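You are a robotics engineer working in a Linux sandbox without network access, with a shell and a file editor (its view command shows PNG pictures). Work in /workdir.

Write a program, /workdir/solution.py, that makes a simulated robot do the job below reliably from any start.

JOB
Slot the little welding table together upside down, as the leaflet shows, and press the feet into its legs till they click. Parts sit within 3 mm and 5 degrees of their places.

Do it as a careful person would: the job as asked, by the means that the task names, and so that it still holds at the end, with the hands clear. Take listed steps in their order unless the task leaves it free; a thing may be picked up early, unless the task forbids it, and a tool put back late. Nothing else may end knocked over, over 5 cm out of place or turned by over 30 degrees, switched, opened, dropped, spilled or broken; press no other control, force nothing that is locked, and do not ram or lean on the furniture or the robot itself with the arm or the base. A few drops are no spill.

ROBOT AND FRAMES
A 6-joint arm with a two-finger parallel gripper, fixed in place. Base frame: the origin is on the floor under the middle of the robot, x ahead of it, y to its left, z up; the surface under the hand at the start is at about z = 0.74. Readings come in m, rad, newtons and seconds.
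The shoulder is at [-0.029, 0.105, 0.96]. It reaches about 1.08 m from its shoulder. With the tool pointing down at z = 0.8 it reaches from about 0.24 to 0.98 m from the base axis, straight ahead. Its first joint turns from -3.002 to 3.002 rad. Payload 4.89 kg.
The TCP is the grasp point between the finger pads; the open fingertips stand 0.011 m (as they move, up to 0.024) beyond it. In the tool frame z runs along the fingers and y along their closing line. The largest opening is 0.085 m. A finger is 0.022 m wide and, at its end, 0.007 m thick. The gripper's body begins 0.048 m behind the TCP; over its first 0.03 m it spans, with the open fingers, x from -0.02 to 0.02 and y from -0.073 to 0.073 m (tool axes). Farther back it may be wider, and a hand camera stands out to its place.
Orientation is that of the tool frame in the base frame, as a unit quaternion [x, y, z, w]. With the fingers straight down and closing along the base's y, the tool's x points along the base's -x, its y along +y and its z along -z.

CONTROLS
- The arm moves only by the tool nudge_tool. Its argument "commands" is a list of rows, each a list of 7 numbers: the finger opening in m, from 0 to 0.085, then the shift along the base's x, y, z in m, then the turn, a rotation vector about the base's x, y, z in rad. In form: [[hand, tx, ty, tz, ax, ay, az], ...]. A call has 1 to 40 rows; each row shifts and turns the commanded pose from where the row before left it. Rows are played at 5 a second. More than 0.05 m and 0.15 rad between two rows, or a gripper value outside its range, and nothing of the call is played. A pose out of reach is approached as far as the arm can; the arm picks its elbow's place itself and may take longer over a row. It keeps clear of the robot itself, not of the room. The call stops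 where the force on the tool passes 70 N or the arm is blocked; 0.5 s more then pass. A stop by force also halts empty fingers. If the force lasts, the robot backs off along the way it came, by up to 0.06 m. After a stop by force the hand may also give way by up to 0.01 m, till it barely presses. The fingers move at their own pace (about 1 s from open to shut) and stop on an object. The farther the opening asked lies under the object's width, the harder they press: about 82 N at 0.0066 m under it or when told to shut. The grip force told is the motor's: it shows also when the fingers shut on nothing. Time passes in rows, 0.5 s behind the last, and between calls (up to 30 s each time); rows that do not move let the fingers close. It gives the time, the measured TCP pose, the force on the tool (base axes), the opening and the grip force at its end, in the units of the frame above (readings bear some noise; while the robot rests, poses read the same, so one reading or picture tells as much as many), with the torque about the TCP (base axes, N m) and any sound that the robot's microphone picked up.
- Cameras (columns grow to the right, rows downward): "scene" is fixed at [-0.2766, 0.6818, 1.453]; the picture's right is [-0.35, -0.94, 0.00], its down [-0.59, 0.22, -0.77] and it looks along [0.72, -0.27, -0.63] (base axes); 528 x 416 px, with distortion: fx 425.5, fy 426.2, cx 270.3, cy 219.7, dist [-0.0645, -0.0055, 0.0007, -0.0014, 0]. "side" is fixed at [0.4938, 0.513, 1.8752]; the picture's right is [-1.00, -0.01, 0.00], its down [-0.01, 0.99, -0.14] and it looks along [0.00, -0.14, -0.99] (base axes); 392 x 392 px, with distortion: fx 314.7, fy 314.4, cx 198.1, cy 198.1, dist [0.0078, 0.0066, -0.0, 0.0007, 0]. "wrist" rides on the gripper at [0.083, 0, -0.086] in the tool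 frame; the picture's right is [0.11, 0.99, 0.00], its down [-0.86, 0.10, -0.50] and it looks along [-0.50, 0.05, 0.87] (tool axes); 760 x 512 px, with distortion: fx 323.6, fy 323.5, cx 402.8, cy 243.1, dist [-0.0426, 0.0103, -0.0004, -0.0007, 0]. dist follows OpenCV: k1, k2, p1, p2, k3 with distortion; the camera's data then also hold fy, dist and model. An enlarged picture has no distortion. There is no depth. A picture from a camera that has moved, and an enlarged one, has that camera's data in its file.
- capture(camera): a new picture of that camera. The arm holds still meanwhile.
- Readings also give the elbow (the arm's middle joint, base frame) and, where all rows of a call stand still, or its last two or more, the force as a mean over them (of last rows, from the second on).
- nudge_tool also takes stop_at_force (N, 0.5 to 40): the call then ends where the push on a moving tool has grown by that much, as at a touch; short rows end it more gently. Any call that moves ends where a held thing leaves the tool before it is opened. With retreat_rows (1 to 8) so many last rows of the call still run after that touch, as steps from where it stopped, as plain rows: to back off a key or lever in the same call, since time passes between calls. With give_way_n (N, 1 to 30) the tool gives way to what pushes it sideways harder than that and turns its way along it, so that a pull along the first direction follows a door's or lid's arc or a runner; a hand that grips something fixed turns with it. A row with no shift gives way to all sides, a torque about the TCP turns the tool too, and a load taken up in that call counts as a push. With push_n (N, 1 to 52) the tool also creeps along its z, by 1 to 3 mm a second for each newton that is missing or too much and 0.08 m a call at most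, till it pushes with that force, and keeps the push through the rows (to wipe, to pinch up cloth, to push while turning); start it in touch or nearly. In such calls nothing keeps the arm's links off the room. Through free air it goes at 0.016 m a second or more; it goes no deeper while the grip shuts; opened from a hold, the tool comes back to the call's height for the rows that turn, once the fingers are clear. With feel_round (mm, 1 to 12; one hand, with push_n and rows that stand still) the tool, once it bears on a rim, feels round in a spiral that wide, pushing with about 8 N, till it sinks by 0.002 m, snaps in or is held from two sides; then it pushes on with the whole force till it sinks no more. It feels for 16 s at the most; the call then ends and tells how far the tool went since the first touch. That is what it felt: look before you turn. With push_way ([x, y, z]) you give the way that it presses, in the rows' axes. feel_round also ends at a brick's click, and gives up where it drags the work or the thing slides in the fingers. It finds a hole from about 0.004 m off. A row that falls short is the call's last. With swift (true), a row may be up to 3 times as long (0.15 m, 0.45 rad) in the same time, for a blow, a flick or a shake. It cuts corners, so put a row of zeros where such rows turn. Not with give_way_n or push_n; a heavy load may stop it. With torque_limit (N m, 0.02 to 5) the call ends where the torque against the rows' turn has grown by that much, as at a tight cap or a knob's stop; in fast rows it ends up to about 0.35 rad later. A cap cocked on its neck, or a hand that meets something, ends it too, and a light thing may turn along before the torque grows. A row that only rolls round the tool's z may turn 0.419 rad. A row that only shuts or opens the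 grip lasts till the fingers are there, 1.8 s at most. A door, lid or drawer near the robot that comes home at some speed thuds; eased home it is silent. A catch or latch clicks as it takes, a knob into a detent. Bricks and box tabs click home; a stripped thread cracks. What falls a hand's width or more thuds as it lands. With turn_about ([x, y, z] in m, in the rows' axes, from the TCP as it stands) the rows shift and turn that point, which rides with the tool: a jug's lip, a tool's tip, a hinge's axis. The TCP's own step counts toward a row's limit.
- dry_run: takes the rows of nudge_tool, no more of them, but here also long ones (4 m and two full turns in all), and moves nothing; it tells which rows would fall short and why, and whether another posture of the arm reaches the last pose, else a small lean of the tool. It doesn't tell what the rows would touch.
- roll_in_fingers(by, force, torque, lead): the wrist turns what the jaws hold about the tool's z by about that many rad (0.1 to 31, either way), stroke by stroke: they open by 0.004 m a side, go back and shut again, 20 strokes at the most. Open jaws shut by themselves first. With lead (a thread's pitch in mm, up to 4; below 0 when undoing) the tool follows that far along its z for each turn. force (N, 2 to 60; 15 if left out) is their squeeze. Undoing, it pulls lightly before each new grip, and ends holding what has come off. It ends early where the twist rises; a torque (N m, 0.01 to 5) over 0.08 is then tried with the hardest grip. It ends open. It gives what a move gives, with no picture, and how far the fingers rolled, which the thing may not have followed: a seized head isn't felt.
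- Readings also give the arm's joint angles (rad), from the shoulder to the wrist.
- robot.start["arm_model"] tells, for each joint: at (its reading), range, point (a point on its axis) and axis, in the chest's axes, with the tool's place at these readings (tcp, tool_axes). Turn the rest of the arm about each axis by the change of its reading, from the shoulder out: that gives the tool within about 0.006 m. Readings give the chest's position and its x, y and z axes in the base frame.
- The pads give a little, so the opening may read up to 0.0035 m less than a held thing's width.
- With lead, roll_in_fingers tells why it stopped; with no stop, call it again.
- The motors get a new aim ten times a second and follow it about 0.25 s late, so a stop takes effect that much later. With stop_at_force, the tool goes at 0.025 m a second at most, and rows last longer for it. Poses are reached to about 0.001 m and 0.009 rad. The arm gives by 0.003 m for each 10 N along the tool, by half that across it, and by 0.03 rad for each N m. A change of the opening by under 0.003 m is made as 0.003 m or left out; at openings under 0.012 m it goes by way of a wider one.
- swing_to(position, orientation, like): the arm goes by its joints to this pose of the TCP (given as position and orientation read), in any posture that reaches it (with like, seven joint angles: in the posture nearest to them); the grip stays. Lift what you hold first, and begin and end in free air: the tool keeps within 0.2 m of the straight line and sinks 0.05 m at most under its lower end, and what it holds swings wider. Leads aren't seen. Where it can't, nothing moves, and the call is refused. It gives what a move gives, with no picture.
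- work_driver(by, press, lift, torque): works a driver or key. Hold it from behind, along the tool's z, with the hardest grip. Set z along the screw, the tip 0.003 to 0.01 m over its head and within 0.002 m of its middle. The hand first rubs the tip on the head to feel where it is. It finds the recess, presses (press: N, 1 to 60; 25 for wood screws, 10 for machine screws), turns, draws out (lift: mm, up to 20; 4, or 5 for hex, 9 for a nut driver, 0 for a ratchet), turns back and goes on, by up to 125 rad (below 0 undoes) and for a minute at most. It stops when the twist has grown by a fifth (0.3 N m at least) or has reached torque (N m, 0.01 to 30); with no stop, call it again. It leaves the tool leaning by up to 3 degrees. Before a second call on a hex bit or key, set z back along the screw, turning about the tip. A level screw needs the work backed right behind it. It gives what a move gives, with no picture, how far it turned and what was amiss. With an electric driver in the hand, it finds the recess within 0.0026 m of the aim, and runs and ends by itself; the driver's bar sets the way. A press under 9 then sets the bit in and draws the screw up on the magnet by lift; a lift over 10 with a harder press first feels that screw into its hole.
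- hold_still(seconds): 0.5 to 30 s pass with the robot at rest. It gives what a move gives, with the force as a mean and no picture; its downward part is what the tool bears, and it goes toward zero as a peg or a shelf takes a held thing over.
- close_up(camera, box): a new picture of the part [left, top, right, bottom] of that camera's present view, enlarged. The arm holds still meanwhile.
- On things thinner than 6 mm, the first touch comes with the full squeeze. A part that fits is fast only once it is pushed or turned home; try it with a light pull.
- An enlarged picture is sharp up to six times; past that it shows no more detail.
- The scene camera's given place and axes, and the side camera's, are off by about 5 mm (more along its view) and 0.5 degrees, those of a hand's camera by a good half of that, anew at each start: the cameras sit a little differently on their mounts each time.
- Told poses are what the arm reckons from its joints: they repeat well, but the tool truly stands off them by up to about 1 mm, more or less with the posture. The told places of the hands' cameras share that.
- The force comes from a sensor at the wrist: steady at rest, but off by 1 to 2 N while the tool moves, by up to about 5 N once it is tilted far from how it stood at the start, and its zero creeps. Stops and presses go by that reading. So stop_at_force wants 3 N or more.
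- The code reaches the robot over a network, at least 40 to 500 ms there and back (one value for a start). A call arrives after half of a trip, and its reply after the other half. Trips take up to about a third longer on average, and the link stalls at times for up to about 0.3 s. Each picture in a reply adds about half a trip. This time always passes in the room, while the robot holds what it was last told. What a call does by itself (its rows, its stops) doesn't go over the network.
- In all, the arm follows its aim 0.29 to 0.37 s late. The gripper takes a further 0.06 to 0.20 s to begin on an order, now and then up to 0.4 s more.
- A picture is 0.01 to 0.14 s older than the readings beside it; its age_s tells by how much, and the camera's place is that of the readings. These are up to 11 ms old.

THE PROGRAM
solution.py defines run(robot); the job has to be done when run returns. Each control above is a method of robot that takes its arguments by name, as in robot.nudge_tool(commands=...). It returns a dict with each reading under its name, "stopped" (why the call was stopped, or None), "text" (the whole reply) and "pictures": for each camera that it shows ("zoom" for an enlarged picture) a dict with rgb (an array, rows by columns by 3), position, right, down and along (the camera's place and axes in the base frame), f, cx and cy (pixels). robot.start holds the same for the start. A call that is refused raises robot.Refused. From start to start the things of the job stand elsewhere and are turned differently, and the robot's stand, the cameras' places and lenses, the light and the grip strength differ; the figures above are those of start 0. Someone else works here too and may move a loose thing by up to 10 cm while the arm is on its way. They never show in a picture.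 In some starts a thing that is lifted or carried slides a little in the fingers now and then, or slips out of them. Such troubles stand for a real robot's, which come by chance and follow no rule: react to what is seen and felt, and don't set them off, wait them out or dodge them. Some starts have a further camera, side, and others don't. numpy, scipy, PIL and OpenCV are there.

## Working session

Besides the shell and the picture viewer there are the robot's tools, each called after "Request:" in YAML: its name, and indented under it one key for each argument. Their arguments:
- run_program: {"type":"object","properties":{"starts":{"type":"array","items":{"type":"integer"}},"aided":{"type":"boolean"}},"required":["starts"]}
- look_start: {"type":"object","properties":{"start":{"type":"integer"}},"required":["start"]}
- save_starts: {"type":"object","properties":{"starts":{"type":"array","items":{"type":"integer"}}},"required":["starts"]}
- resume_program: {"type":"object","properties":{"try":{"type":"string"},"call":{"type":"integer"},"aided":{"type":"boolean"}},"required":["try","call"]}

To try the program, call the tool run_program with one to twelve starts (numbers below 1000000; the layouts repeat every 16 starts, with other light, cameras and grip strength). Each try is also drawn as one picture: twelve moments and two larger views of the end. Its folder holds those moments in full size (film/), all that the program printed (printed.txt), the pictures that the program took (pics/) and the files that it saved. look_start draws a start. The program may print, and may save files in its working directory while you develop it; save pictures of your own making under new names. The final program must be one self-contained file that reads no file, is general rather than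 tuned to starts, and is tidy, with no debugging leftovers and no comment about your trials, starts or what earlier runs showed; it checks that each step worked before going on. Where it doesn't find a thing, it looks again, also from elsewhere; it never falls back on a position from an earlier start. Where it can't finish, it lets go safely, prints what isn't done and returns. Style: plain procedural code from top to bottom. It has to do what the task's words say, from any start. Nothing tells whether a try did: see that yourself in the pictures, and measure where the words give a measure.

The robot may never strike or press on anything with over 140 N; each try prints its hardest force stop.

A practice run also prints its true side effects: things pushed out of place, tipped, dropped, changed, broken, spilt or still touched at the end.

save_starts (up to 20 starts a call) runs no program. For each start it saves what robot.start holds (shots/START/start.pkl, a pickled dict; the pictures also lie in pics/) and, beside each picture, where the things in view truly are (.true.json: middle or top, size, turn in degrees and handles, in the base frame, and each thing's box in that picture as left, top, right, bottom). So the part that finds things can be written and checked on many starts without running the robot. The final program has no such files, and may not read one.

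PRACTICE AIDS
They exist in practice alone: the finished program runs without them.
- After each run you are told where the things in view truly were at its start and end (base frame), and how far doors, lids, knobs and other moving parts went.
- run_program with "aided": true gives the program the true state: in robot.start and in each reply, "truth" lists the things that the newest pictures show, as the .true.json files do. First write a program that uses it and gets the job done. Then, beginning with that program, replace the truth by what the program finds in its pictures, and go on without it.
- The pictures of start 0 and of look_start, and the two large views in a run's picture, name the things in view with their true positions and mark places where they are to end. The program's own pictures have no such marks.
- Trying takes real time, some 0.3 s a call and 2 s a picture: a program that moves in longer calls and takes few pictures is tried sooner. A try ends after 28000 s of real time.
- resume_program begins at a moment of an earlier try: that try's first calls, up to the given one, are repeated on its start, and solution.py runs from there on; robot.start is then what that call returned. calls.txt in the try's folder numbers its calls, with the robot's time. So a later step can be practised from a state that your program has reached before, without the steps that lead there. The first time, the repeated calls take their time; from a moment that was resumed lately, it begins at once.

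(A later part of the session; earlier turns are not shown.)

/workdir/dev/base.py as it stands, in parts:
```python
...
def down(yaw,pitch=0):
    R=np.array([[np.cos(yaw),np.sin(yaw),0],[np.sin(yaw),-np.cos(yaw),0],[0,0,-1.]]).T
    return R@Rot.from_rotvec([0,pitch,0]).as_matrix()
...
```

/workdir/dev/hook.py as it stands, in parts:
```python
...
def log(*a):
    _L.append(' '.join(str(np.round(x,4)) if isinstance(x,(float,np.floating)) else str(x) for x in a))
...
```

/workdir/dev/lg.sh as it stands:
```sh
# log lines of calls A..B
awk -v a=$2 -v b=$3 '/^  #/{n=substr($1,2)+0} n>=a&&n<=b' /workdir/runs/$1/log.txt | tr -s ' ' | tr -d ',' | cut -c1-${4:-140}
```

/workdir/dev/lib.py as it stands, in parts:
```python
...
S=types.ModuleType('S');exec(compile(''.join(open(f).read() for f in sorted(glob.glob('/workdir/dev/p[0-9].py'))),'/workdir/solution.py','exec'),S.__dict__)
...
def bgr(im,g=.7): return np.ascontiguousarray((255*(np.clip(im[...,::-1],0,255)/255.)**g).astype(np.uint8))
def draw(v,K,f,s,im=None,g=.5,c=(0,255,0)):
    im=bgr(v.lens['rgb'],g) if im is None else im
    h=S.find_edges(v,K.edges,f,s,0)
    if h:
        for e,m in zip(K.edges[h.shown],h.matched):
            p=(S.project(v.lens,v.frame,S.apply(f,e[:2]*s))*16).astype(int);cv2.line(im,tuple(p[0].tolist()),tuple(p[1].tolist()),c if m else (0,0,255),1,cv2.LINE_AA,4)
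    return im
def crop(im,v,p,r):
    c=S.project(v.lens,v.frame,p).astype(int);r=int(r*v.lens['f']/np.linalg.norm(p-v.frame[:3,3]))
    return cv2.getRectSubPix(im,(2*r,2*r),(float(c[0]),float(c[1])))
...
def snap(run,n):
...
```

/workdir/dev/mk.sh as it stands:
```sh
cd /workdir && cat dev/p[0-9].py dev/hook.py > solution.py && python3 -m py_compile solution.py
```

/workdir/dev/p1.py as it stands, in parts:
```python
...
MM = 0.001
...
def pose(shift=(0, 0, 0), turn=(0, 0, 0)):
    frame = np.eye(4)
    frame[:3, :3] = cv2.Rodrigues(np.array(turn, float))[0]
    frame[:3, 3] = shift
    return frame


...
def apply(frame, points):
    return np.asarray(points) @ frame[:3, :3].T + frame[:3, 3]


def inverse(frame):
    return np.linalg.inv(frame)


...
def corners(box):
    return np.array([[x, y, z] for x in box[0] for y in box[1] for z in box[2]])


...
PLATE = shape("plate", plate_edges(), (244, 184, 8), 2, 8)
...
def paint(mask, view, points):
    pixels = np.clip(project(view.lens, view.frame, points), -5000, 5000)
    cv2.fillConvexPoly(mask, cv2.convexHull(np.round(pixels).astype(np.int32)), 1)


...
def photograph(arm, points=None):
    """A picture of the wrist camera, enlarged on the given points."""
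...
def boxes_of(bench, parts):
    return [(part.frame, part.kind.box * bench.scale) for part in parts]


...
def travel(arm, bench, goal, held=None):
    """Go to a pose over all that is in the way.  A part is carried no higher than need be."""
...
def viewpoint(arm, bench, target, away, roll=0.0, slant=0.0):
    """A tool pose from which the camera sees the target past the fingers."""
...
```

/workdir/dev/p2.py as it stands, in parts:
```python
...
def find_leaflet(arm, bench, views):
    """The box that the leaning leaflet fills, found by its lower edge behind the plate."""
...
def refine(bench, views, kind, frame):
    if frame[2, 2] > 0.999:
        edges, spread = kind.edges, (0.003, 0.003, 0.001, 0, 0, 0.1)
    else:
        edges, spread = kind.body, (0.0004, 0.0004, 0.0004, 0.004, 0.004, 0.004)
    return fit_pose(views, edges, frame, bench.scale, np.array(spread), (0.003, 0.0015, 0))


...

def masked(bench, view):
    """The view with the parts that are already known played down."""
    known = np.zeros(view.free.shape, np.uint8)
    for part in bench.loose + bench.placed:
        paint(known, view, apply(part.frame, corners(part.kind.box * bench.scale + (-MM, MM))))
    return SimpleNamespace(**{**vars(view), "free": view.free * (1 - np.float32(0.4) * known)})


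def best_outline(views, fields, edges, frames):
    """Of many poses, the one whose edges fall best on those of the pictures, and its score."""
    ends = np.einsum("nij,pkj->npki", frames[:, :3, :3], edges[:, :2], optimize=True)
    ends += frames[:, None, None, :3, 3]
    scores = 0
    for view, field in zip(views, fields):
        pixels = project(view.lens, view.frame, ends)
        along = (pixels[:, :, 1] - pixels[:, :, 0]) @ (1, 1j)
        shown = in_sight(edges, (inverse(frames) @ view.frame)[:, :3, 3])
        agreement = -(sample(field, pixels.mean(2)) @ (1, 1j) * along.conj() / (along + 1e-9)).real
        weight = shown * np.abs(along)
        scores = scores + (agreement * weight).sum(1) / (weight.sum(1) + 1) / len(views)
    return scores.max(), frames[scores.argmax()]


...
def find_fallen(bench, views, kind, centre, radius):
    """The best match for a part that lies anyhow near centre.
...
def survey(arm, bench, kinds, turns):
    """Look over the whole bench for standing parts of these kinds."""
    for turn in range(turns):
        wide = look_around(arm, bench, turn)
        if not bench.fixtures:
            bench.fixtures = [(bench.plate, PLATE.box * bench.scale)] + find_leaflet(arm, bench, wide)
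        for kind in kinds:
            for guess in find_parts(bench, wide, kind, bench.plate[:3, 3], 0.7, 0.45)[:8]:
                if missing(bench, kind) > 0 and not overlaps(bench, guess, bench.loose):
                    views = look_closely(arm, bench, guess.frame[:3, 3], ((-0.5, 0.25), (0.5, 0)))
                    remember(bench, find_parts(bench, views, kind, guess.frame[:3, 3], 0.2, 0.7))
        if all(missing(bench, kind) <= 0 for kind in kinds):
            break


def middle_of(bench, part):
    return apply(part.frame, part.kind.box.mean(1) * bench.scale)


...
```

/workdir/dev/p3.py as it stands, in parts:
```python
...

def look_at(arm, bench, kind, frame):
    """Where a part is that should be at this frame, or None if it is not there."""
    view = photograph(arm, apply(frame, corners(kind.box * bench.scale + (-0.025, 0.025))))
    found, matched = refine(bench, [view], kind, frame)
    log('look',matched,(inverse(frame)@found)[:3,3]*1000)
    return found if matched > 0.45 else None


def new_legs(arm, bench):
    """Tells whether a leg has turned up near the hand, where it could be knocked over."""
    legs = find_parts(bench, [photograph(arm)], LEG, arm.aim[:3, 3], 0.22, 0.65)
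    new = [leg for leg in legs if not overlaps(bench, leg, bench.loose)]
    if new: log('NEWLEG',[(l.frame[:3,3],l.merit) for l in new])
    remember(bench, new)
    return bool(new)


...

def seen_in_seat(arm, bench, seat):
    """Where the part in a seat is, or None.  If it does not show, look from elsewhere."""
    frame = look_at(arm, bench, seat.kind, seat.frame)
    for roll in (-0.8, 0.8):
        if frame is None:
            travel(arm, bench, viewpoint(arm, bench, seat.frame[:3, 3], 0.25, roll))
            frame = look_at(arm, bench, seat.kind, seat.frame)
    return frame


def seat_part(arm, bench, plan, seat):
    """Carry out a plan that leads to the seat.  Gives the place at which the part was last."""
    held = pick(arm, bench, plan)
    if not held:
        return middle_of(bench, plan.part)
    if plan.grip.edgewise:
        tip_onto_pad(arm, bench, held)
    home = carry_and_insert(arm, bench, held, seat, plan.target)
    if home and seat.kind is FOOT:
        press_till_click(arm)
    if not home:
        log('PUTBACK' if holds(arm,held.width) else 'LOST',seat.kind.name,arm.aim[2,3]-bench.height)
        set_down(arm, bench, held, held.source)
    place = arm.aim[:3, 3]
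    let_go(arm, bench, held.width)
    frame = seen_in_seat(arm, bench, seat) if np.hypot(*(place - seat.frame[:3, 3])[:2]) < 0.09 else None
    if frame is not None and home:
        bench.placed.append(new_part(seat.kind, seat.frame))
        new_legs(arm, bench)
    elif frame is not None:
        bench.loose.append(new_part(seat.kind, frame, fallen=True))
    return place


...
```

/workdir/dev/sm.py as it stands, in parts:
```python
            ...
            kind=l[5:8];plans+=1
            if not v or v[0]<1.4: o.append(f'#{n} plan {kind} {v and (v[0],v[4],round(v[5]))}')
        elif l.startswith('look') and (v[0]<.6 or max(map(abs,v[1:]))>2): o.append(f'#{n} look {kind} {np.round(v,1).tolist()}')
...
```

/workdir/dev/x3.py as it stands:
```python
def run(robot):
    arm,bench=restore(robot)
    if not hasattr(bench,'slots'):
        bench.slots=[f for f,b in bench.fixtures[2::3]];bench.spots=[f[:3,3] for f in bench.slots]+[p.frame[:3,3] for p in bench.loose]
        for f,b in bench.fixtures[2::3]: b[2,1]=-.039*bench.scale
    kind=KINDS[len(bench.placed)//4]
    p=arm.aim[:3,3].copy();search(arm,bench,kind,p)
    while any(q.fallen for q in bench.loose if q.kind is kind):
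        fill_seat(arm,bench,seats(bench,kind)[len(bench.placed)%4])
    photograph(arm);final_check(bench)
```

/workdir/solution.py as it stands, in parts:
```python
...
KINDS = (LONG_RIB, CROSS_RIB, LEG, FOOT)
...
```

```bash
cd /workdir && python3 - <<'E'
s=open('dev/p3.py').read()
def put(a,b,new):
    global s
    i=s.index(a);j=s.index(b,i) if b else len(s);s=s[:i]+new+s[j:]
put("def look_at","def new_legs",'''def look_at(arm, bench, kind, frame):
    """Where a part is that should be at this frame.  None if it shows from nowhere."""
    box, start = apply(frame, corners(kind.box * bench.scale + (-0.025, 0.025))), arm.aim
    for roll in (None, -0.8, 0.8):
        if roll:
            travel(arm, bench, viewpoint(arm, bench, box.mean(0), 0.25, roll))
        found, matched = refine(bench, [photograph(arm, box)], kind, frame)
        log('look',matched,(inverse(frame)@found)[:3,3]*1000)
        if matched > 0.45:
            if roll:
                travel(arm, bench, start)
            return found
    return None


''')
put("def seen_in_seat","def seat_part","")
s=s.replace("    frame = seen_in_seat(arm, bench, seat) if np.hypot(*(place - seat.frame[:3, 3])[:2]) < 0.09 else None\n","    near = np.hypot(*(place - seat.frame[:3, 3])[:2]) < 0.09\n    frame = look_at(arm, bench, seat.kind, seat.frame) if near else None\n")
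open('dev/p3.py','w').write(s)
s=open('dev/p2.py').read()
put("def masked","def best_outline",'''def masked(bench, view):
    """The view with the leaflet and the parts that are already known played down."""
    known = np.zeros(view.free.shape, np.uint8)
    for frame, box in boxes_of(bench, bench.loose + bench.placed) + bench.leaflet:
        paint(known, view, apply(frame, corners(box + (-MM, MM))))
    return SimpleNamespace(**{**vars(view), "free": view.free * (1 - np.float32(0.4) * known)})


''')
s=s.replace("            bench.fixtures = [(bench.plate, PLATE.box * bench.scale)] + find_leaflet(arm, bench, wide)","            bench.leaflet = find_leaflet(arm, bench, wide)\n            bench.fixtures = [(bench.plate, PLATE.box * bench.scale)] + bench.leaflet")
open('dev/p2.py','w').write(s)
s=open('dev/x3.py').read()
s=s.replace("        bench.slots=","        bench.leaflet=bench.fixtures[1:2];bench.slots=")
open('dev/x3.py','w').write(s)
s=open('dev/sm.py').read()
s=s.replace("v[0]<1.4","v[0]<1.0").replace("if not v or","if v and")
open('dev/sm.py','w').write(s)
E
python3 dev/res.py 015_start0 dev/x3.py 346
```

```text
(no output)
```

Request:
resume_program:
  try: "015_start0"
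  call: 346
  aided: true

```text
start 0: the program ran to its end; ended at 1036 s after 93 calls; force stops 0; side effects: none; picture: runs/018_start0/film.png
truly, at the start (base frame, m): long rib middle [0.299, 0.649, 0.767], turned -56.0 degrees; cross rib middle [0.64, 0.256, 0.771], turned -56.0 degrees; table leg middle [0.451, 0.839, 0.799], turned -50.0 degrees; long rib middle [0.336, 0.668, 0.767], turned -56.0 degrees; cross rib middle [0.663, 0.221, 0.771], turned -56.0 degrees; table leg middle [0.538, 0.771, 0.799], turned -72.0 degrees; long rib middle [0.369, 0.696, 0.767], turned -56.0 degrees; cross rib middle [0.687, 0.186, 0.771], turned -56.0 degrees; table leg middle [0.484, 0.71, 0.799], turned -99.0 degrees; long rib middle [0.4, 0.725, 0.767], turned -56.0 degrees; cross rib middle [0.711, 0.151, 0.771], turned -56.0 degrees; table leg middle [0.538, 0.716, 0.799], turned -90.0 degrees; rubber foot middle [0.57, 0.106, 0.753], turned -139.0 degrees; rubber foot middle [0.848, 0.292, 0.753], turned -128.0 degrees; rubber foot middle [0.468, 0.272, 0.753], turned -39.0 degrees; rubber foot middle [0.883, 0.201, 0.753], turned -137.0 degrees
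truly, at the end (base frame, m): long rib middle [0.569, 0.413, 0.762], turned 146.0 degrees; cross rib middle [0.531, 0.498, 0.766], turned -35.0 degrees; table leg middle [0.451, 0.839, 0.799], turned -50.0 degrees; long rib middle [0.551, 0.386, 0.762], turned 145.0 degrees; cross rib middle [0.505, 0.516, 0.766], turned -34.0 degrees; table leg middle [0.64, 0.345, 0.807], turned -34.0 degrees; long rib middle [0.624, 0.493, 0.762], turned 146.0 degrees; cross rib middle [0.663, 0.407, 0.766], turned -35.0 degrees; table leg middle [0.481, 0.453, 0.807], turned -34.0 degrees; long rib middle [0.642, 0.519, 0.762], turned 146.0 degrees; cross rib middle [0.689, 0.389, 0.766], turned -34.0 degrees; table leg middle [0.554, 0.559, 0.807], turned -125.0 degrees; rubber foot middle [0.57, 0.106, 0.753], turned -139.0 degrees; rubber foot middle [0.848, 0.292, 0.753], turned -128.0 degrees; rubber foot middle [0.468, 0.272, 0.753], turned -39.0 degrees; rubber foot middle [0.883, 0.201, 0.753], turned -137.0 degrees
```

```bash
cd /workdir && python3 dev/sm.py 018 500; sed -e 's/;search(arm,bench,kind,p)//' -e 's/while any(q.fallen.*/for _ in range(1):/' dev/x3.py > dev/x4.py; grep -B1 "PLAN cross" runs/015_start14/log.txt | head -1; python3 dev/res.py 015_start14 dev/x4.py 132
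```

```text
018_start0 plans 2 grip 81.5 clicks 0 | #1 SEARCH leg | #7 FALLEN 0.77 -0.4 0.6 0.6 90.  | #7 plan leg 0.31 0.89 -18 | #9 look leg 0.0 -0.2 0.3 -0.2 | #19  row 7: left the tool| #19 LOST leg 0.32 | #24 SEARCH leg | #30 WIDER | #66 FALLEN 0.79  0.4 -1.1 -0.1 89.  | #66 plan leg 0.18 0.89 -18 | #68 look leg 0.4 0.2 0.0 -0.1 | #70 look leg 0.6 -0.0 0.0 -0.4 | #80 hand leg 0.55 x-0.6 z-1.4 p-21 T0.1 -0.1 1.2 179.0 | #91 look leg 0.5 -0.4 -0.6 -1.6 | #93 FINAL 1.1 1. 0.7 0. 
  #132 picture
```

```bash
cd /workdir && cat > dev/sab.py <<'E'
# ---- practice only: make parts fall on purpose
_tr=travel;_Z={}
def travel(arm,bench,goal,held=None):
    if 'rng' not in _Z:
        _Z['rng']=np.random.default_rng(int(arm.camera['f']*1000)+SEED);_Z['kinds']=[KINDS[i] for i in SAB]
    if not(held and any(held.kind is k for k in _Z['kinds']) and not held.askew and _Z['rng'].random()<PROB): return _tr(arm,bench,goal,held)
    R=arm.robot
    class W:
        def nudge_tool(s,commands,**kw):
            k=int(_Z['rng'].integers(0,len(commands)-1));o=commands[0][0];c=[list(r) for r in commands[:k+3]]
            for r in c[k:]: r[0]=held.width+.008
            R.nudge_tool(commands=c);r=dict(R.nudge_tool(commands=[[o,0,0,0,0,0,0]]*3));r['stopped']='sab';return r
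    arm.robot=W()
    try: return _tr(arm,bench,goal,held)
    finally: arm.robot=R
E
cat > dev/mksab.sh <<'E'
# mksab.sh "kinds" prob seed
cd /workdir && sh dev/mk.sh && echo "SAB=[$1];PROB=$2;SEED=$3" >> solution.py && cat dev/sab.py >> solution.py
E
sh dev/mksab.sh "2,3" 0.5 1
```

```text
(no output)
```

Request:
run_program:
  starts: [14,1,2,6,10,13]
  aided: true

```text
start 14: the program ran to its end; ended at 789 s after 361 calls; force stops 0; side effects: none; picture: runs/019_start14/film.png
truly, at the start (base frame, m): long rib middle [0.373, 0.548, 0.767], turned -57.0 degrees; cross rib middle [0.704, 0.14, 0.771], turned -57.0 degrees; table leg middle [0.42, 0.756, 0.796], turned -33.0 degrees; long rib middle [0.406, 0.569, 0.767], turned -57.0 degrees; cross rib middle [0.725, 0.107, 0.771], turned -57.0 degrees; table leg middle [0.594, 0.647, 0.796], turned -37.0 degrees; long rib middle [0.438, 0.59, 0.767], turned -57.0 degrees; cross rib middle [0.741, 0.071, 0.771], turned -57.0 degrees; table leg middle [0.527, 0.613, 0.796], turned -46.0 degrees; long rib middle [0.47, 0.61, 0.767], turned -57.0 degrees; cross rib middle [0.768, 0.031, 0.771], turned -68.0 degrees; table leg middle [0.598, 0.593, 0.796], turned -79.0 degrees; rubber foot middle [0.75, 0.258, 0.754], turned -19.0 degrees; rubber foot middle [1.011, 0.164, 0.754], turned -133.0 degrees; rubber foot middle [0.688, -0.05, 0.754], turned -132.0 degrees; rubber foot middle [0.88, -0.034, 0.754], turned -11.0 degrees
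truly, at the end (base frame, m): long rib middle [0.579, 0.312, 0.762], turned -97.0 degrees; cross rib middle [0.632, 0.379, 0.766], turned -96.0 degrees; table leg middle [0.42, 0.756, 0.796], turned -33.0 degrees; long rib middle [0.551, 0.315, 0.762], turned -97.0 degrees; cross rib middle [0.635, 0.408, 0.766], turned -97.0 degrees; table leg middle [0.594, 0.647, 0.796], turned -37.0 degrees; long rib middle [0.667, 0.302, 0.762], turned -97.0 degrees; cross rib middle [0.615, 0.234, 0.766], turned -97.0 degrees; table leg middle [0.527, 0.613, 0.796], turned -46.0 degrees; long rib middle [0.696, 0.299, 0.762], turned -97.0 degrees; cross rib middle [0.768, 0.031, 0.771], turned -68.0 degrees; table leg middle [0.598, 0.593, 0.796], turned -79.0 degrees; rubber foot middle [0.75, 0.258, 0.754], turned -19.0 degrees; rubber foot middle [1.011, 0.164, 0.754], turned -133.0 degrees; rubber foot middle [0.688, -0.05, 0.754], turned -132.0 degrees; rubber foot middle [0.88, -0.034, 0.754], turned -11.0 degrees
_path>.Trouble: a cross rib could not be put into its place

start 1: the program ran to its end; ended at 3891 s after 1289 calls; force stops 0; side effects: none; picture: runs/019_start1/film.png
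truly, at the start (base frame, m): long rib middle [0.27, 0.598, 0.76], turned -55.0 degrees; cross rib middle [0.616, 0.21, 0.764], turned -55.0 degrees; table leg middle [0.438, 0.809, 0.792], turned -50.0 degrees; long rib middle [0.305, 0.623, 0.76], turned -55.0 degrees; cross rib middle [0.64, 0.175, 0.764], turned -55.0 degrees; table leg middle [0.555, 0.648, 0.792], turned -36.0 degrees; long rib middle [0.34, 0.647, 0.76], turned -55.0 degrees; cross rib middle [0.664, 0.14, 0.764], turned -55.0 degrees; table leg middle [0.455, 0.711, 0.792], turned -61.0 degrees; long rib middle [0.375, 0.671, 0.76], turned -55.0 degrees; cross rib middle [0.688, 0.105, 0.764], turned -55.0 degrees; table leg middle [0.487, 0.602, 0.792], turned -25.0 degrees; rubber foot middle [0.831, 0.131, 0.745], turned 149.0 degrees; rubber foot middle [0.82, 0.035, 0.745], turned 169.0 degrees; rubber foot middle [0.482, 0.121, 0.745], turned -173.0 degrees; rubber foot middle [0.714, 0.312, 0.745], turned 83.0 degrees
truly, at the end (base frame, m): long rib middle [0.547, 0.385, 0.755], turned 142.0 degrees; cross rib middle [0.514, 0.474, 0.759], turned -38.0 degrees; table leg middle [0.542, 0.534, 0.8], turned -39.0 degrees; long rib middle [0.527, 0.36, 0.755], turned 142.0 degrees; cross rib middle [0.489, 0.493, 0.759], turned -38.0 degrees; table leg middle [0.461, 0.432, 0.8], turned -39.0 degrees; long rib middle [0.608, 0.462, 0.755], turned 142.0 degrees; cross rib middle [0.641, 0.373, 0.759], turned -38.0 degrees; table leg middle [0.695, 0.414, 0.8], turned -128.0 degrees; long rib middle [0.628, 0.487, 0.755], turned 142.0 degrees; cross rib middle [0.666, 0.353, 0.759], turned -38.0 degrees; table leg middle [0.613, 0.312, 0.8], turned -38.0 degrees; rubber foot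 middle [0.613, 0.312, 0.862], turned -6.0 degrees; rubber foot middle [0.461, 0.432, 0.862], turned -133.0 degrees; rubber foot middle [0.542, 0.534, 0.862], turned -123.0 degrees; rubber foot middle [0.498, 0.729, 0.748], turned 13.0 degrees

<run_path>.Trouble: a foot could not be put into its place

start 2: the program ran to its end; ended at 3427 s after 1127 calls; force stops 0; side effects: ts foot3 was dropped, not set down; picture: runs/019_start2/film.png
truly, at the start (base frame, m): long rib middle [0.196, 0.709, 0.758], turned -47.0 degrees; cross rib middle [0.592, 0.373, 0.762], turned -47.0 degrees; table leg middle [0.246, 0.914, 0.79], turned -56.0 degrees; long rib middle [0.228, 0.738, 0.758], turned -47.0 degrees; cross rib middle [0.621, 0.341, 0.762], turned -47.0 degrees; table leg middle [0.4, 0.917, 0.79], turned -9.0 degrees; long rib middle [0.26, 0.768, 0.758], turned -47.0 degrees; cross rib middle [0.65, 0.309, 0.762], turned -47.0 degrees; table leg middle [0.382, 0.849, 0.79], turned -46.0 degrees; long rib middle [0.292, 0.797, 0.758], turned -47.0 degrees; cross rib middle [0.68, 0.278, 0.762], turned -47.0 degrees; table leg middle [0.426, 0.762, 0.79], turned -58.0 degrees; rubber foot middle [0.42, 0.421, 0.743], turned 118.0 degrees; rubber foot middle [0.702, 0.448, 0.743], turned -92.0 degrees; rubber foot middle [0.465, 0.322, 0.743], turned 35.0 degrees; rubber foot middle [0.819, 0.414, 0.743], turned 174.0 degrees
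truly, at the end (base frame, m): long rib middle [0.48, 0.497, 0.752], turned 159.0 degrees; cross rib middle [0.422, 0.573, 0.756], turned -22.0 degrees; table leg middle [0.565, 0.446, 0.798], turned -21.0 degrees; long rib middle [0.468, 0.467, 0.752], turned 159.0 degrees; cross rib middle [0.391, 0.585, 0.756], turned -22.0 degrees; table leg middle [0.613, 0.568, 0.798], turned 159.0 degrees; long rib middle [0.516, 0.589, 0.752], turned 159.0 degrees; cross rib middle [0.574, 0.513, 0.756], turned -22.0 degrees; table leg middle [0.431, 0.641, 0.798], turned -22.0 degrees; long rib middle [0.528, 0.619, 0.752], turned 158.0 degrees; cross rib middle [0.605, 0.501, 0.756], turned -22.0 degrees; table leg middle [0.383, 0.518, 0.798], turned -22.0 degrees; rubber foot middle [0.42, 0.421, 0.743], turned 118.0 degrees; rubber foot middle [0.383, 0.518, 0.861], turned -136.0 degrees; rubber foot middle [0.398, 0.561, 0.773], turned 101.0 degrees; rubber foot middle [0.475, 0.621, 0.773], turned -146.0 degrees

<run_path>.Trouble: a foot could not be put into its place

start 6: the program ran to its end; ended at 2689 s after 1055 calls; force stops 0; side effects: none; picture: runs/019_start6/film.png
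truly, at the start (base frame, m): long rib middle [0.226, 0.58, 0.763], turned -49.0 degrees; cross rib middle [0.613, 0.23, 0.767], turned -49.0 degrees; table leg middle [0.451, 0.824, 0.794], turned -67.0 degrees; long rib middle [0.257, 0.607, 0.763], turned -49.0 degrees; cross rib middle [0.641, 0.199, 0.767], turned -49.0 degrees; table leg middle [0.439, 0.727, 0.794], turned -44.0 degrees; long rib middle [0.288, 0.634, 0.763], turned -49.0 degrees; cross rib middle [0.668, 0.168, 0.767], turned -49.0 degrees; table leg middle [0.384, 0.66, 0.794], turned -73.0 degrees; long rib middle [0.32, 0.661, 0.763], turned -49.0 degrees; cross rib middle [0.686, 0.129, 0.767], turned -48.0 degrees; table leg middle [0.446, 0.625, 0.794], turned -32.0 degrees; rubber foot middle [0.77, 0.269, 0.748], turned -151.0 degrees; rubber foot middle [0.832, 0.019, 0.748], turned 121.0 degrees; rubber foot middle [0.44, 0.243, 0.748], turned 28.0 degrees; rubber foot middle [0.877, 0.402, 0.748], turned 24.0 degrees
truly, at the end (base frame, m): long rib middle [0.453, 0.399, 0.758], turned 123.0 degrees; cross rib middle [0.45, 0.491, 0.761], turned -57.0 degrees; table leg middle [0.596, 0.379, 0.802], turned -57.0 degrees; long rib middle [0.426, 0.382, 0.758], turned 123.0 degrees; cross rib middle [0.433, 0.517, 0.761], turned -57.0 degrees; table leg middle [0.389, 0.47, 0.802], turned -57.0 degrees; long rib middle [0.533, 0.45, 0.758], turned 123.0 degrees; cross rib middle [0.535, 0.358, 0.761], turned -57.0 degrees; table leg middle [0.495, 0.538, 0.802], turned 33.0 degrees; long rib middle [0.559, 0.467, 0.758], turned 123.0 degrees; cross rib middle [0.552, 0.332, 0.761], turned -57.0 degrees; table leg middle [0.491, 0.311, 0.802], turned -147.0 degrees; rubber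 foot middle [0.389, 0.47, 0.862], turned -87.0 degrees; rubber foot middle [1.001, 0.051, 0.745], turned -165.0 degrees; rubber foot middle [0.44, 0.243, 0.748], turned 28.0 degrees; rubber foot middle [0.877, 0.402, 0.748], turned 24.0 degrees

<run_path>.Trouble: a foot could not be put into its place

start 10: the program ran to its end; ended at 3193 s after 1163 calls; force stops 0; side effects: none; picture: runs/019_start10/film.png
truly, at the start (base frame, m): long rib middle [0.341, 0.67, 0.763], turned -42.0 degrees; cross rib middle [0.765, 0.368, 0.767], turned -42.0 degrees; table leg middle [0.346, 0.885, 0.794], turned -49.0 degrees; long rib middle [0.369, 0.701, 0.763], turned -42.0 degrees; cross rib middle [0.796, 0.339, 0.767], turned -42.0 degrees; table leg middle [0.457, 0.804, 0.794], turned -24.0 degrees; long rib middle [0.398, 0.732, 0.763], turned -42.0 degrees; cross rib middle [0.827, 0.311, 0.767], turned -42.0 degrees; table leg middle [0.489, 0.761, 0.794], turned -26.0 degrees; long rib middle [0.426, 0.763, 0.763], turned -42.0 degrees; cross rib middle [0.858, 0.282, 0.767], turned -42.0 degrees; table leg middle [0.533, 0.75, 0.794], turned -31.0 degrees; rubber foot middle [1.024, 0.359, 0.748], turned -129.0 degrees; rubber foot middle [0.917, 0.404, 0.748], turned 127.0 degrees; rubber foot middle [0.619, 0.394, 0.748], turned 117.0 degrees; rubber foot middle [0.933, 0.235, 0.748], turned -166.0 degrees
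truly, at the end (base frame, m): long rib middle [0.62, 0.528, 0.758], turned 129.0 degrees; cross rib middle [0.608, 0.621, 0.762], turned -51.0 degrees; table leg middle [0.769, 0.524, 0.803], turned 39.0 degrees; long rib middle [0.595, 0.508, 0.758], turned 129.0 degrees; cross rib middle [0.588, 0.645, 0.762], turned -51.0 degrees; table leg middle [0.668, 0.444, 0.803], turned -51.0 degrees; long rib middle [0.696, 0.589, 0.758], turned 129.0 degrees; cross rib middle [0.708, 0.496, 0.762], turned -51.0 degrees; table leg middle [0.548, 0.593, 0.803], turned 39.0 degrees; long rib middle [0.721, 0.608, 0.758], turned 129.0 degrees; cross rib middle [0.728, 0.471, 0.762], turned -51.0 degrees; table leg middle [0.649, 0.673, 0.803], turned -51.0 degrees; rubber foot middle [0.468, 0.592, 0.752], turned -52.0 degrees; rubber foot middle [0.668, 0.444, 0.863], turned 147.0 degrees; rubber foot middle [0.649, 0.673, 0.863], turned 150.0 degrees; rubber foot middle [0.548, 0.593, 0.863], turned -130.0 degrees

<run_path>.Trouble: a foot could not be put into its place

start 13: the program ran to its end; ended at 1210 s after 518 calls; force stops 0; side effects: none; picture: runs/019_start13/film.png
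truly, at the start (base frame, m): long rib middle [0.183, 0.64, 0.77], turned -44.0 degrees; cross rib middle [0.597, 0.322, 0.774], turned -44.0 degrees; table leg middle [0.409, 0.785, 0.801], turned -26.0 degrees; long rib middle [0.212, 0.669, 0.77], turned -44.0 degrees; cross rib middle [0.626, 0.293, 0.774], turned -44.0 degrees; table leg middle [0.242, 0.81, 0.801], turned -91.0 degrees; long rib middle [0.241, 0.699, 0.77], turned -44.0 degrees; cross rib middle [0.656, 0.264, 0.774], turned -44.0 degrees; table leg middle [0.34, 0.732, 0.801], turned -48.0 degrees; long rib middle [0.27, 0.728, 0.77], turned -44.0 degrees; cross rib middle [0.685, 0.235, 0.774], turned -44.0 degrees; table leg middle [0.387, 0.691, 0.801], turned -5.0 degrees; rubber foot middle [0.329, 0.393, 0.756], turned -133.0 degrees; rubber foot middle [0.575, 0.606, 0.756], turned 78.0 degrees; rubber foot middle [0.88, 0.284, 0.756], turned -64.0 degrees; rubber foot middle [0.434, 0.257, 0.756], turned -19.0 degrees
truly, at the end (base frame, m): long rib middle [0.447, 0.458, 0.765], turned 142.0 degrees; cross rib middle [0.562, 0.429, 0.769], turned -38.0 degrees; table leg middle [0.576, 0.359, 0.761], turned 137.0 degrees; long rib middle [0.428, 0.434, 0.765], turned 142.0 degrees; cross rib middle [0.389, 0.562, 0.769], turned -38.0 degrees; table leg middle [0.363, 0.504, 0.809], turned -128.0 degrees; long rib middle [0.505, 0.533, 0.765], turned 142.0 degrees; cross rib middle [0.538, 0.448, 0.769], turned -38.0 degrees; table leg middle [0.44, 0.602, 0.809], turned -128.0 degrees; long rib middle [0.524, 0.558, 0.765], turned 142.0 degrees; cross rib middle [0.602, 0.407, 0.746], turned 165.0 degrees; table leg middle [0.511, 0.388, 0.809], turned -38.0 degrees; rubber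 foot middle [0.329, 0.393, 0.756], turned -133.0 degrees; rubber foot middle [0.575, 0.606, 0.756], turned 78.0 degrees; rubber foot middle [0.88, 0.284, 0.756], turned -64.0 degrees; rubber foot middle [0.434, 0.257, 0.756], turned -19.0 degrees
me} was not found")
<run_path>.Trouble: a leg was not found
```

```bash
cd /workdir && python3 dev/sm.py 019 900
```

```text
019_start1 plans 38 grip 78.4 clicks 3 | #231 look cro 1.0 1.1 0.0 3.8 | #241  0.0353 0.1  {'heard': 'thud'} | #242 LOST leg 0.18 | #248 look leg 0.3 -0.2 0.2 0.4 | #250 look leg 0.1 -0.7 0.0 0.3 | #252 look leg 0.1 -0.3 -0.3 0.1 | #252 SEARCH leg | #258 FALLEN 0.85 -1.6 1.4 0.9 90.  | #258 plan leg 0.12 0.89 -18 | #337 LOST leg 0.17 | #342 SEARCH leg | #348 FALLEN 0.88 -0. -1.3 -0.1 90.  | #348 plan leg 0.29 0.89 -18 | #350 look leg 0.5 -0.1 0.1 -0.6 | #359 hand leg 0.48 x-0.1 z-1.4 p-3 T1.7 -0.1 1.9 180.0 | #364 pushed leg -2.3423 | #370 look leg 0.5 -0.9 -0.9 -1.6 | #439 LOST foot 0.14 | #444 SEARCH foot | #450 FALLEN 0.92  0.7 0.7 0.8 180.  | #450 plan foo 0.03 0.52 -10 | #460 SHIFTED True 0 | #465 SEARCH foot | #471 FALLEN 0.73  1.3 0.6 1.2 90.  | #471 plan foo 0.76 0.89 -16 | #508  0.0397 0.0  {'heard': 'thud'} | #509 LOST foot 0.19 | #515 look foo 0.0 0.3 -0.8 -0.5 | #517 look foo 0.2 -0.0 1.8 -0.3 | #519 look foo 0.1 0.
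019_start2 plans 34 grip 57.1 clicks 1 | #298  0.0357 0.2  {'heard': 'thud'} | #299 LOST leg 0.22 | #305 look leg 0.2 -0.1 0.4 0.5 | #307 look leg 0.2 -0.4 1.1 0.1 | #309 look leg 0.3 1.9 -0.1 -0.2 | #309 SEARCH leg | #315 FALLEN 0.69  0.8 0.5 0.2 90.  | #321 FALLEN 0.91 -0.3 0.7 -0.2 90.  | #321 plan leg 0.16 0.84 -17 | #355 LOST foot 0.19 | #397  0.0396 0.1  {'heard': 'thud'} | #398 LOST foot 0.19 | #404 look foo 0.1 0.2 0.5 0.1 | #406 look foo 0.2 -1.1 -0.0 -0.2 | #408 look foo 0.2 0.1 0.5 0.3 | #408 SEARCH foot | #414 WIDER | #426 FALLEN 0.68  0.1 -0.4 0.6 15.  | #432 FALLEN 0.67  0. -0.7 0.4 15.  | #468 plan foo 0.68 0.3 -5 | #480 SEARCH foot | #486 FALLEN 0.65  0.6 -0.3 0.1 12.  | #486 WIDER | #538 look foo 0.4 0.5 -0.3 -0.4 | #551 SEARCH foot | #557 FALLEN 0.67 -0.4 -0.5 0. 14.  | #557 WIDER | #599 DRAG  7. -18.73 0.  | #607 SEARCH foot | #613 FALLEN 0.66 -0.5 -0.3 -0.2 13.  | #613 WIDER | #663 plan foo 0.3 0.3 -6 | #675
019_start6 plans 34 grip 80.6 clicks 1 | #146 REGRIP 5.90 | #176 pushed cro 3.4512 | #180 REGRIP 3.41 | #287 LOST leg 0.23 | #292 SEARCH leg | #298 FALLEN 0.88 -2.1 0.4 -1.2 90.  | #301 look leg 0.1 -0.6 -0.2 0.0 | #312 SHIFTED True 0 | #317 SEARCH leg | #323 FALLEN 0.87 -0.5 1.2 -0.5 90.  | #323 plan leg 0.22 0.89 -19 | #325 look leg 0.2 -0.1 -0.2 -0.4 | #327 look leg 0.4 -0.3 -0.3 -0.0 | #329 look leg 0.4 -0.2 -0.2 -0.4 | #330 SEARCH leg | #336 FALLEN 0.88 -0.6 1.2 -0.4 90.  | #336 plan leg 0.16 0.89 -19 | #338 look leg 0.2 -0.1 -0.0 -0.4 | #340 look leg 0.4 -0.3 -0.2 -0.4 | #342 look leg 0.6 -0.4 -0.4 -0.3 | #352 hand leg 0.65 x-0.4 z-0.9 p10 T0.6 -0.5 2.5 179.0 | #363 look leg 0.5 1.5 0.1 -1.9 | #373  0.034 0.0  {'heard': 'thud'} | #374 LOST leg 0.25 | #379 SEARCH leg | #385 FALLEN 0.82  1.1 1.5 -0.2 72.  | #385 plan leg -0.52 -0.84 18 | #387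 look leg 0.0 0.3 1.0 -0.5 | #402 hand leg 0.35 x0.0 z0.0 p-0 T0.8 -0.2 1.0 179.0 |
019_start10 plans 31 grip 44.1 clicks 3 | #121 reach | #246 LOST leg 0.18 | #249 reach | #308  0.034 0.0  {'heard': 'thud'} | #309 LOST leg 0.25 | #314 SEARCH leg | #320 FALLEN 0.95 -0.9 -0.4 0.2 90.  | #320 plan leg 0.12 0.89 -19 | #322 look leg 0.3 0.5 -0.2 -0.0 | #324 look leg 0.4 0.1 0.0 -0.3 | #326 look leg 0.5 0.5 -0.2 -0.6 | #336 hand leg 0.55 x-1.0 z-0.7 p1 T1.3 0.0 0.5 179.0 | #347 look leg 0.5 -1.5 -0.3 -0.9 | #418 LOST foot 0.10 | #423 SEARCH foot | #429 plan foo 0.44 -0.56 10 | #431 look foo 0.6 -0.7 0.2 -0.9 | #438  0.0385 0.1  {'heard': 'thud'} | #439 LOST foot 0.19 | #445 look foo 0.2 -0.2 0.7 -0.5 | #447 look foo 0.1 -0.5 2.9 -0.4 | #449 look foo 0.2 -0.2 0.9 0.1 | #449 SEARCH foot | #455 FALLEN 0.62  | #461 FALLEN 0.76  | #471 SHIFTED True 0 | #476 SEARCH foot | #482 FALLEN 0.63  | #482 WIDER | #516 FALLEN 0.63  | #534 FALLEN 0.61  | #546 FALLEN 0.62  | #552 FALLEN 0.67  | #558 FALLEN 0.61  | #566 look foo 0.2 -
019_start13 plans 14 grip 30.8 clicks 0 | #237  row 11: left the tool| #237 LOST cross rib 0.11 | #243 look cro 0.3 1.2 1.0 0.0 | #245 look cro 0.0 0.0 -0.3 -0.0 | #247 look cro 0.0 -0.0 -1.5 0.1 | #247 SEARCH cross rib | #255 look cro 0.5 -1.3 0.8 -2.0 | #266 pushed cro 2.7107 | #270 REGRIP 3.09 | #293  row 8: left the tool| #294 LOST leg 0.23 | #299 SEARCH leg | #305 WIDER | #345 look leg 0.4 0.2 -1.4 -0.6 | #360 hand leg 0.55 x-0.4 z-9.6 p4 T1.0 -0.7 9.9 0.0 | #365 pushed leg -10.2933 | #371 look leg 0.4 -0.0 -1.1 -0.3 | #384  0.0331 0.1  {'heard': 'thud'} | #385 LOST leg 0.22 | #391 look leg 0.1 -0.3 -0.9 -0.6 | #393 look leg 0.2 -1.0 -0.6 -0.4 | #395 look leg 0.2 0.2 -0.5 0.7 | #395 SEARCH leg | #401 WIDER
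019_start14 plans 18 grip 65.0 clicks 0 | #144 STUCK | #203 pushed cro 2.9227 | #207 REGRIP 3.12 | #221 DRAG  7. -18.73 0.  | #229 SEARCH cross rib | #243 STUCK | #249 DRAG  7. -18.73 0.  | #257 SEARCH cross rib | #271 STUCK | #277 DRAG  7. -18.73 0.  | #285 SEARCH cross rib | #299 STUCK | #305 DRAG  7. -18.73 0.  | #313 SEARCH cross rib | #327 STUCK | #333 DRAG  7. -18.73 0.  | #341 SEARCH cross rib | #355 STUCK
```

```bash
cd /workdir
sh dev/lg.sh 019_start13 215 290 100 | grep -E "PLAN|LOST|look|pushed" | cut -c1-70 | tr '\n' ';'
cat > dev/t10.py <<'E'
"""offline test of find_fallen: t10.py KIND [runs...]"""
from lib import *
import re,time
def sets(kindname,runs):
    for run in runs:
        n=0;kind=None;seen=[]
        for l in open(f'/workdir/runs/{run}/log.txt'):
            if l.startswith('  #'): n=int(l.split()[0][1:])
            if l.startswith('SEARCH'): kind=[k for k in S.KINDS if k.name==l[7:].strip()][0];at=n
            if l.lower().startswith('fallen') and kindname in kind.name:
                arm,b,views=snap(run,at);V=views(n-5,n)
                if len(V)!=3: continue
                if not hasattr(b,'leaflet'): b.leaflet=b.fixtures[1:2]
                v=V[0];ray=v.tool[:3,:3]@S.pose(turn=(0,-.17,0))[:3,2];c=v.frame[:3,3]+ray*(b.height+.02-v.frame[2,3])/ray[2]
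                known=[S.middle_of(b,p) for p in b.loose+b.placed if p.kind is kind]+[np.zeros(3)]
                T=[t for w in V for t in w.truth or [] if kind.name in t['name'] and min(np.linalg.norm(t['centre']-k) for k in known)>.008 and np.linalg.norm(t['centre']-c)<.2]
                key=(tuple(np.round(T[0]['centre'],2)) if T else None,tuple(np.round(c/2,1)))
                if key in seen or not T and sum(k[0] is None for k in seen)>=2: continue
                seen.append(key);yield run,n,kind,b,V,c,T and T[0]
if __name__=='__main__':
    ims=[];out=[]
    for run,n,kind,b,V,c,t in sets(sys.argv[1],[os.path.basename(d) for g in sys.argv[2:] for d in sorted(glob.glob('/workdir/runs/'+g+'*'))]):
        p=S.find_fallen(b,V,kind,c,.2);m=S.middle_of(b,p);tilt=np.degrees(np.arccos(np.clip(p.frame[2,2],-1,1)))
        if t:
            e=np.linalg.norm(t['centre']-m)*1000;dt=abs(tilt-t['tilt']);dt=min(dt,abs(180-tilt-t['tilt'])) if kind is S.LEG else dt
            bad=e>3 or dt>8 or p.merit<.72
            out.append(f"{p.merit:.2f}"+(f"[{run[1:3]}_{run[9:]}#{n} e{e:.0f} t{t['tilt']}/{tilt:.0f} off{np.linalg.norm(t['centre']-c)*100:.0f}]" if bad else ''))
            if bad: ims.append(np.vstack([cv2.resize(crop(draw(v,N(edges=kind.body),p.frame,b.scale),v,np.array(t['centre']),np.ptp(kind.box,axis=1).max()*.6+.015),(150,150),interpolation=cv2.INTER_AREA) for v in V]))
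        else: out.append(f'-{p.merit:.2f}')
    print(' '.join(out))
    if ims: cv2.imwrite(f'/workdir/dev/{sys.argv[1]}.png',np.hstack(ims[:10]))
E
cd dev; export OMP_NUM_THREADS=1; (timeout 560 python3 t10.py foot 019 > f.txt 2>&1 &) ; timeout 560 python3 t10.py leg 017 018 019; sleep 20; cat f.txt
```

```text
pushed 0 0 -0.8085;look 0.9 [-0.05 0.2 -0.48];PLAN cross rib [ 1.97 685.64 234.13 790.68 0. 0. ];look 0.9 [-0.15 0.12 -0.36];LOST cross rib 0.1139;look 0.3 [1.25 0.95 0. ];look 0.0 [ 0.01 -0.27 -0. ];look 0.0 [-0. -1.49 0.07];PLAN cross rib [ 1.26 415.38 539.17 790.93 0. 0. ];look 0.525 [-1.34 0.83 -2.03];pushed 0 0 2.7107;pushed 0 0 -0.2848;look 0.95 [ 0.57 1.75 -0.44];PLAN leg [ 1.99 408.86 784.98 856.49 0. 0. ];look 1.0 [-0.07 0.5 0.35];0.78 0.86 -0.23 0.27[17_0#65 e292 t90/88 off20] 0.25[17_0#71 e382 t90/68 off20] 0.67[17_0#77 e1 t90/87 off20] 0.80 0.82 0.18[18_0#42 e150 t89/99 off18] -0.21 -0.33 0.80 0.86 0.89 0.97 0.41[19_13#305 e184 t0/91 off9] -0.33 0.48[19_13#401 e179 t0/104 off8] -0.58 0.49[19_13#431 e142 t0/90 off19] 0.37[19_13#443 e312 t0/98 off19] 0.69[19_2#315 e1 t90/90 off17] 0.91 0.83 0.88 0.83
```

```bash
cd /workdir/dev; sleep 100; cat f.txt; pgrep -f t10.py; python3 - <<'E'
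from lib import *
arm,b,views=snap('019_start13',299);V=views(300,305)
print([(t['centre'],t['tilt']) for t in V[0].truth if 'leg' in t['name']]);print([S.middle_of(b,p) for p in b.loose+b.placed if p.kind is S.LEG])
W=views(396,401)
cv2.imwrite('a.png',np.vstack([np.hstack([cv2.resize(bgr(v.lens['rgb']),(380,256)) for v in X]) for X in (V,W)]))
E
```

```text
0.93 0.74 0.91 0.91 0.71[19_1#567 e2 t90/90 off1] -0.72 0.43[19_1#595 e314 t90/46 off20] 0.53[19_1#607 e3 t90/131 off20] 0.74 -0.41 -0.63 -0.76 0.64[19_10#653 e5 t90/164 off1] 0.54[19_10#681 e4 t90/21 off19] 0.43[19_10#693 e107 t90/88 off19] 0.54[19_10#735 e3 t90/91 off20] 0.66[19_10#1085 e4 t90/164 off6] 0.76 0.49[19_2#414 e6 t15/165 off4] 0.68[19_2#426 e1 t15/15 off17] -0.39 -0.50 0.44[19_2#456 e147 t15/73 off18] 0.47[19_2#462 e184 t15/128 off19] 0.67[19_2#486 e1 t12/12 off2] 0.45[19_2#512 e164 t12/74 off20] 0.48[19_2#518 e348 t12/101 off20] 0.44[19_2#524 e160 t12/74 off20] 0.57[19_2#613 e1 t13/4 off2] 0.40[19_2#633 e104 t13/100 off19] 0.35[19_2#639 e292 t13/54 off20] 0.48[19_2#705 e360 t13/119 off20] 0.45[19_2#779 e189 t14/75 off20] 0.44[19_2#943 e185 t14/67 off2] 0.41[19_2#959 e158 t14/88 off20] 0.40[19_2#965 e174 t14/73 off20] 0.71[19_2#1057 e1 t13/13 off9] 0.54[19_2#1103 e7 t13/168 off15] 0.44[19_2#1115 e317 t13/103 off13] 0.73 0.94 0.78 0.63[19_6#743 e3 t90/14 off1] 0.59[19_6#817 e273 t90/111 off20] -0.51 0.55[19_6#835 e265 t90/105 off20] -0.55 0.49[19_6#956 e113 t44/107 off18] 0.58[19_6#962 e3 t44/169 off13] 0.61[19_6#968 e4 t44/170 off1] 0.46[19_6#1019 e34 t44/122 off20]
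[([0.405, 0.714, 0.801], 0), ([0.242, 0.81, 0.801], 0), ([0.34, 0.732, 0.801], 0), ([0.387, 0.69, 0.801], 0)]
[array([0.39, 0.69, 0.8 ]), array([0.34, 0.73, 0.8 ]), array([0.24, 0.81, 0.8 ])]
```

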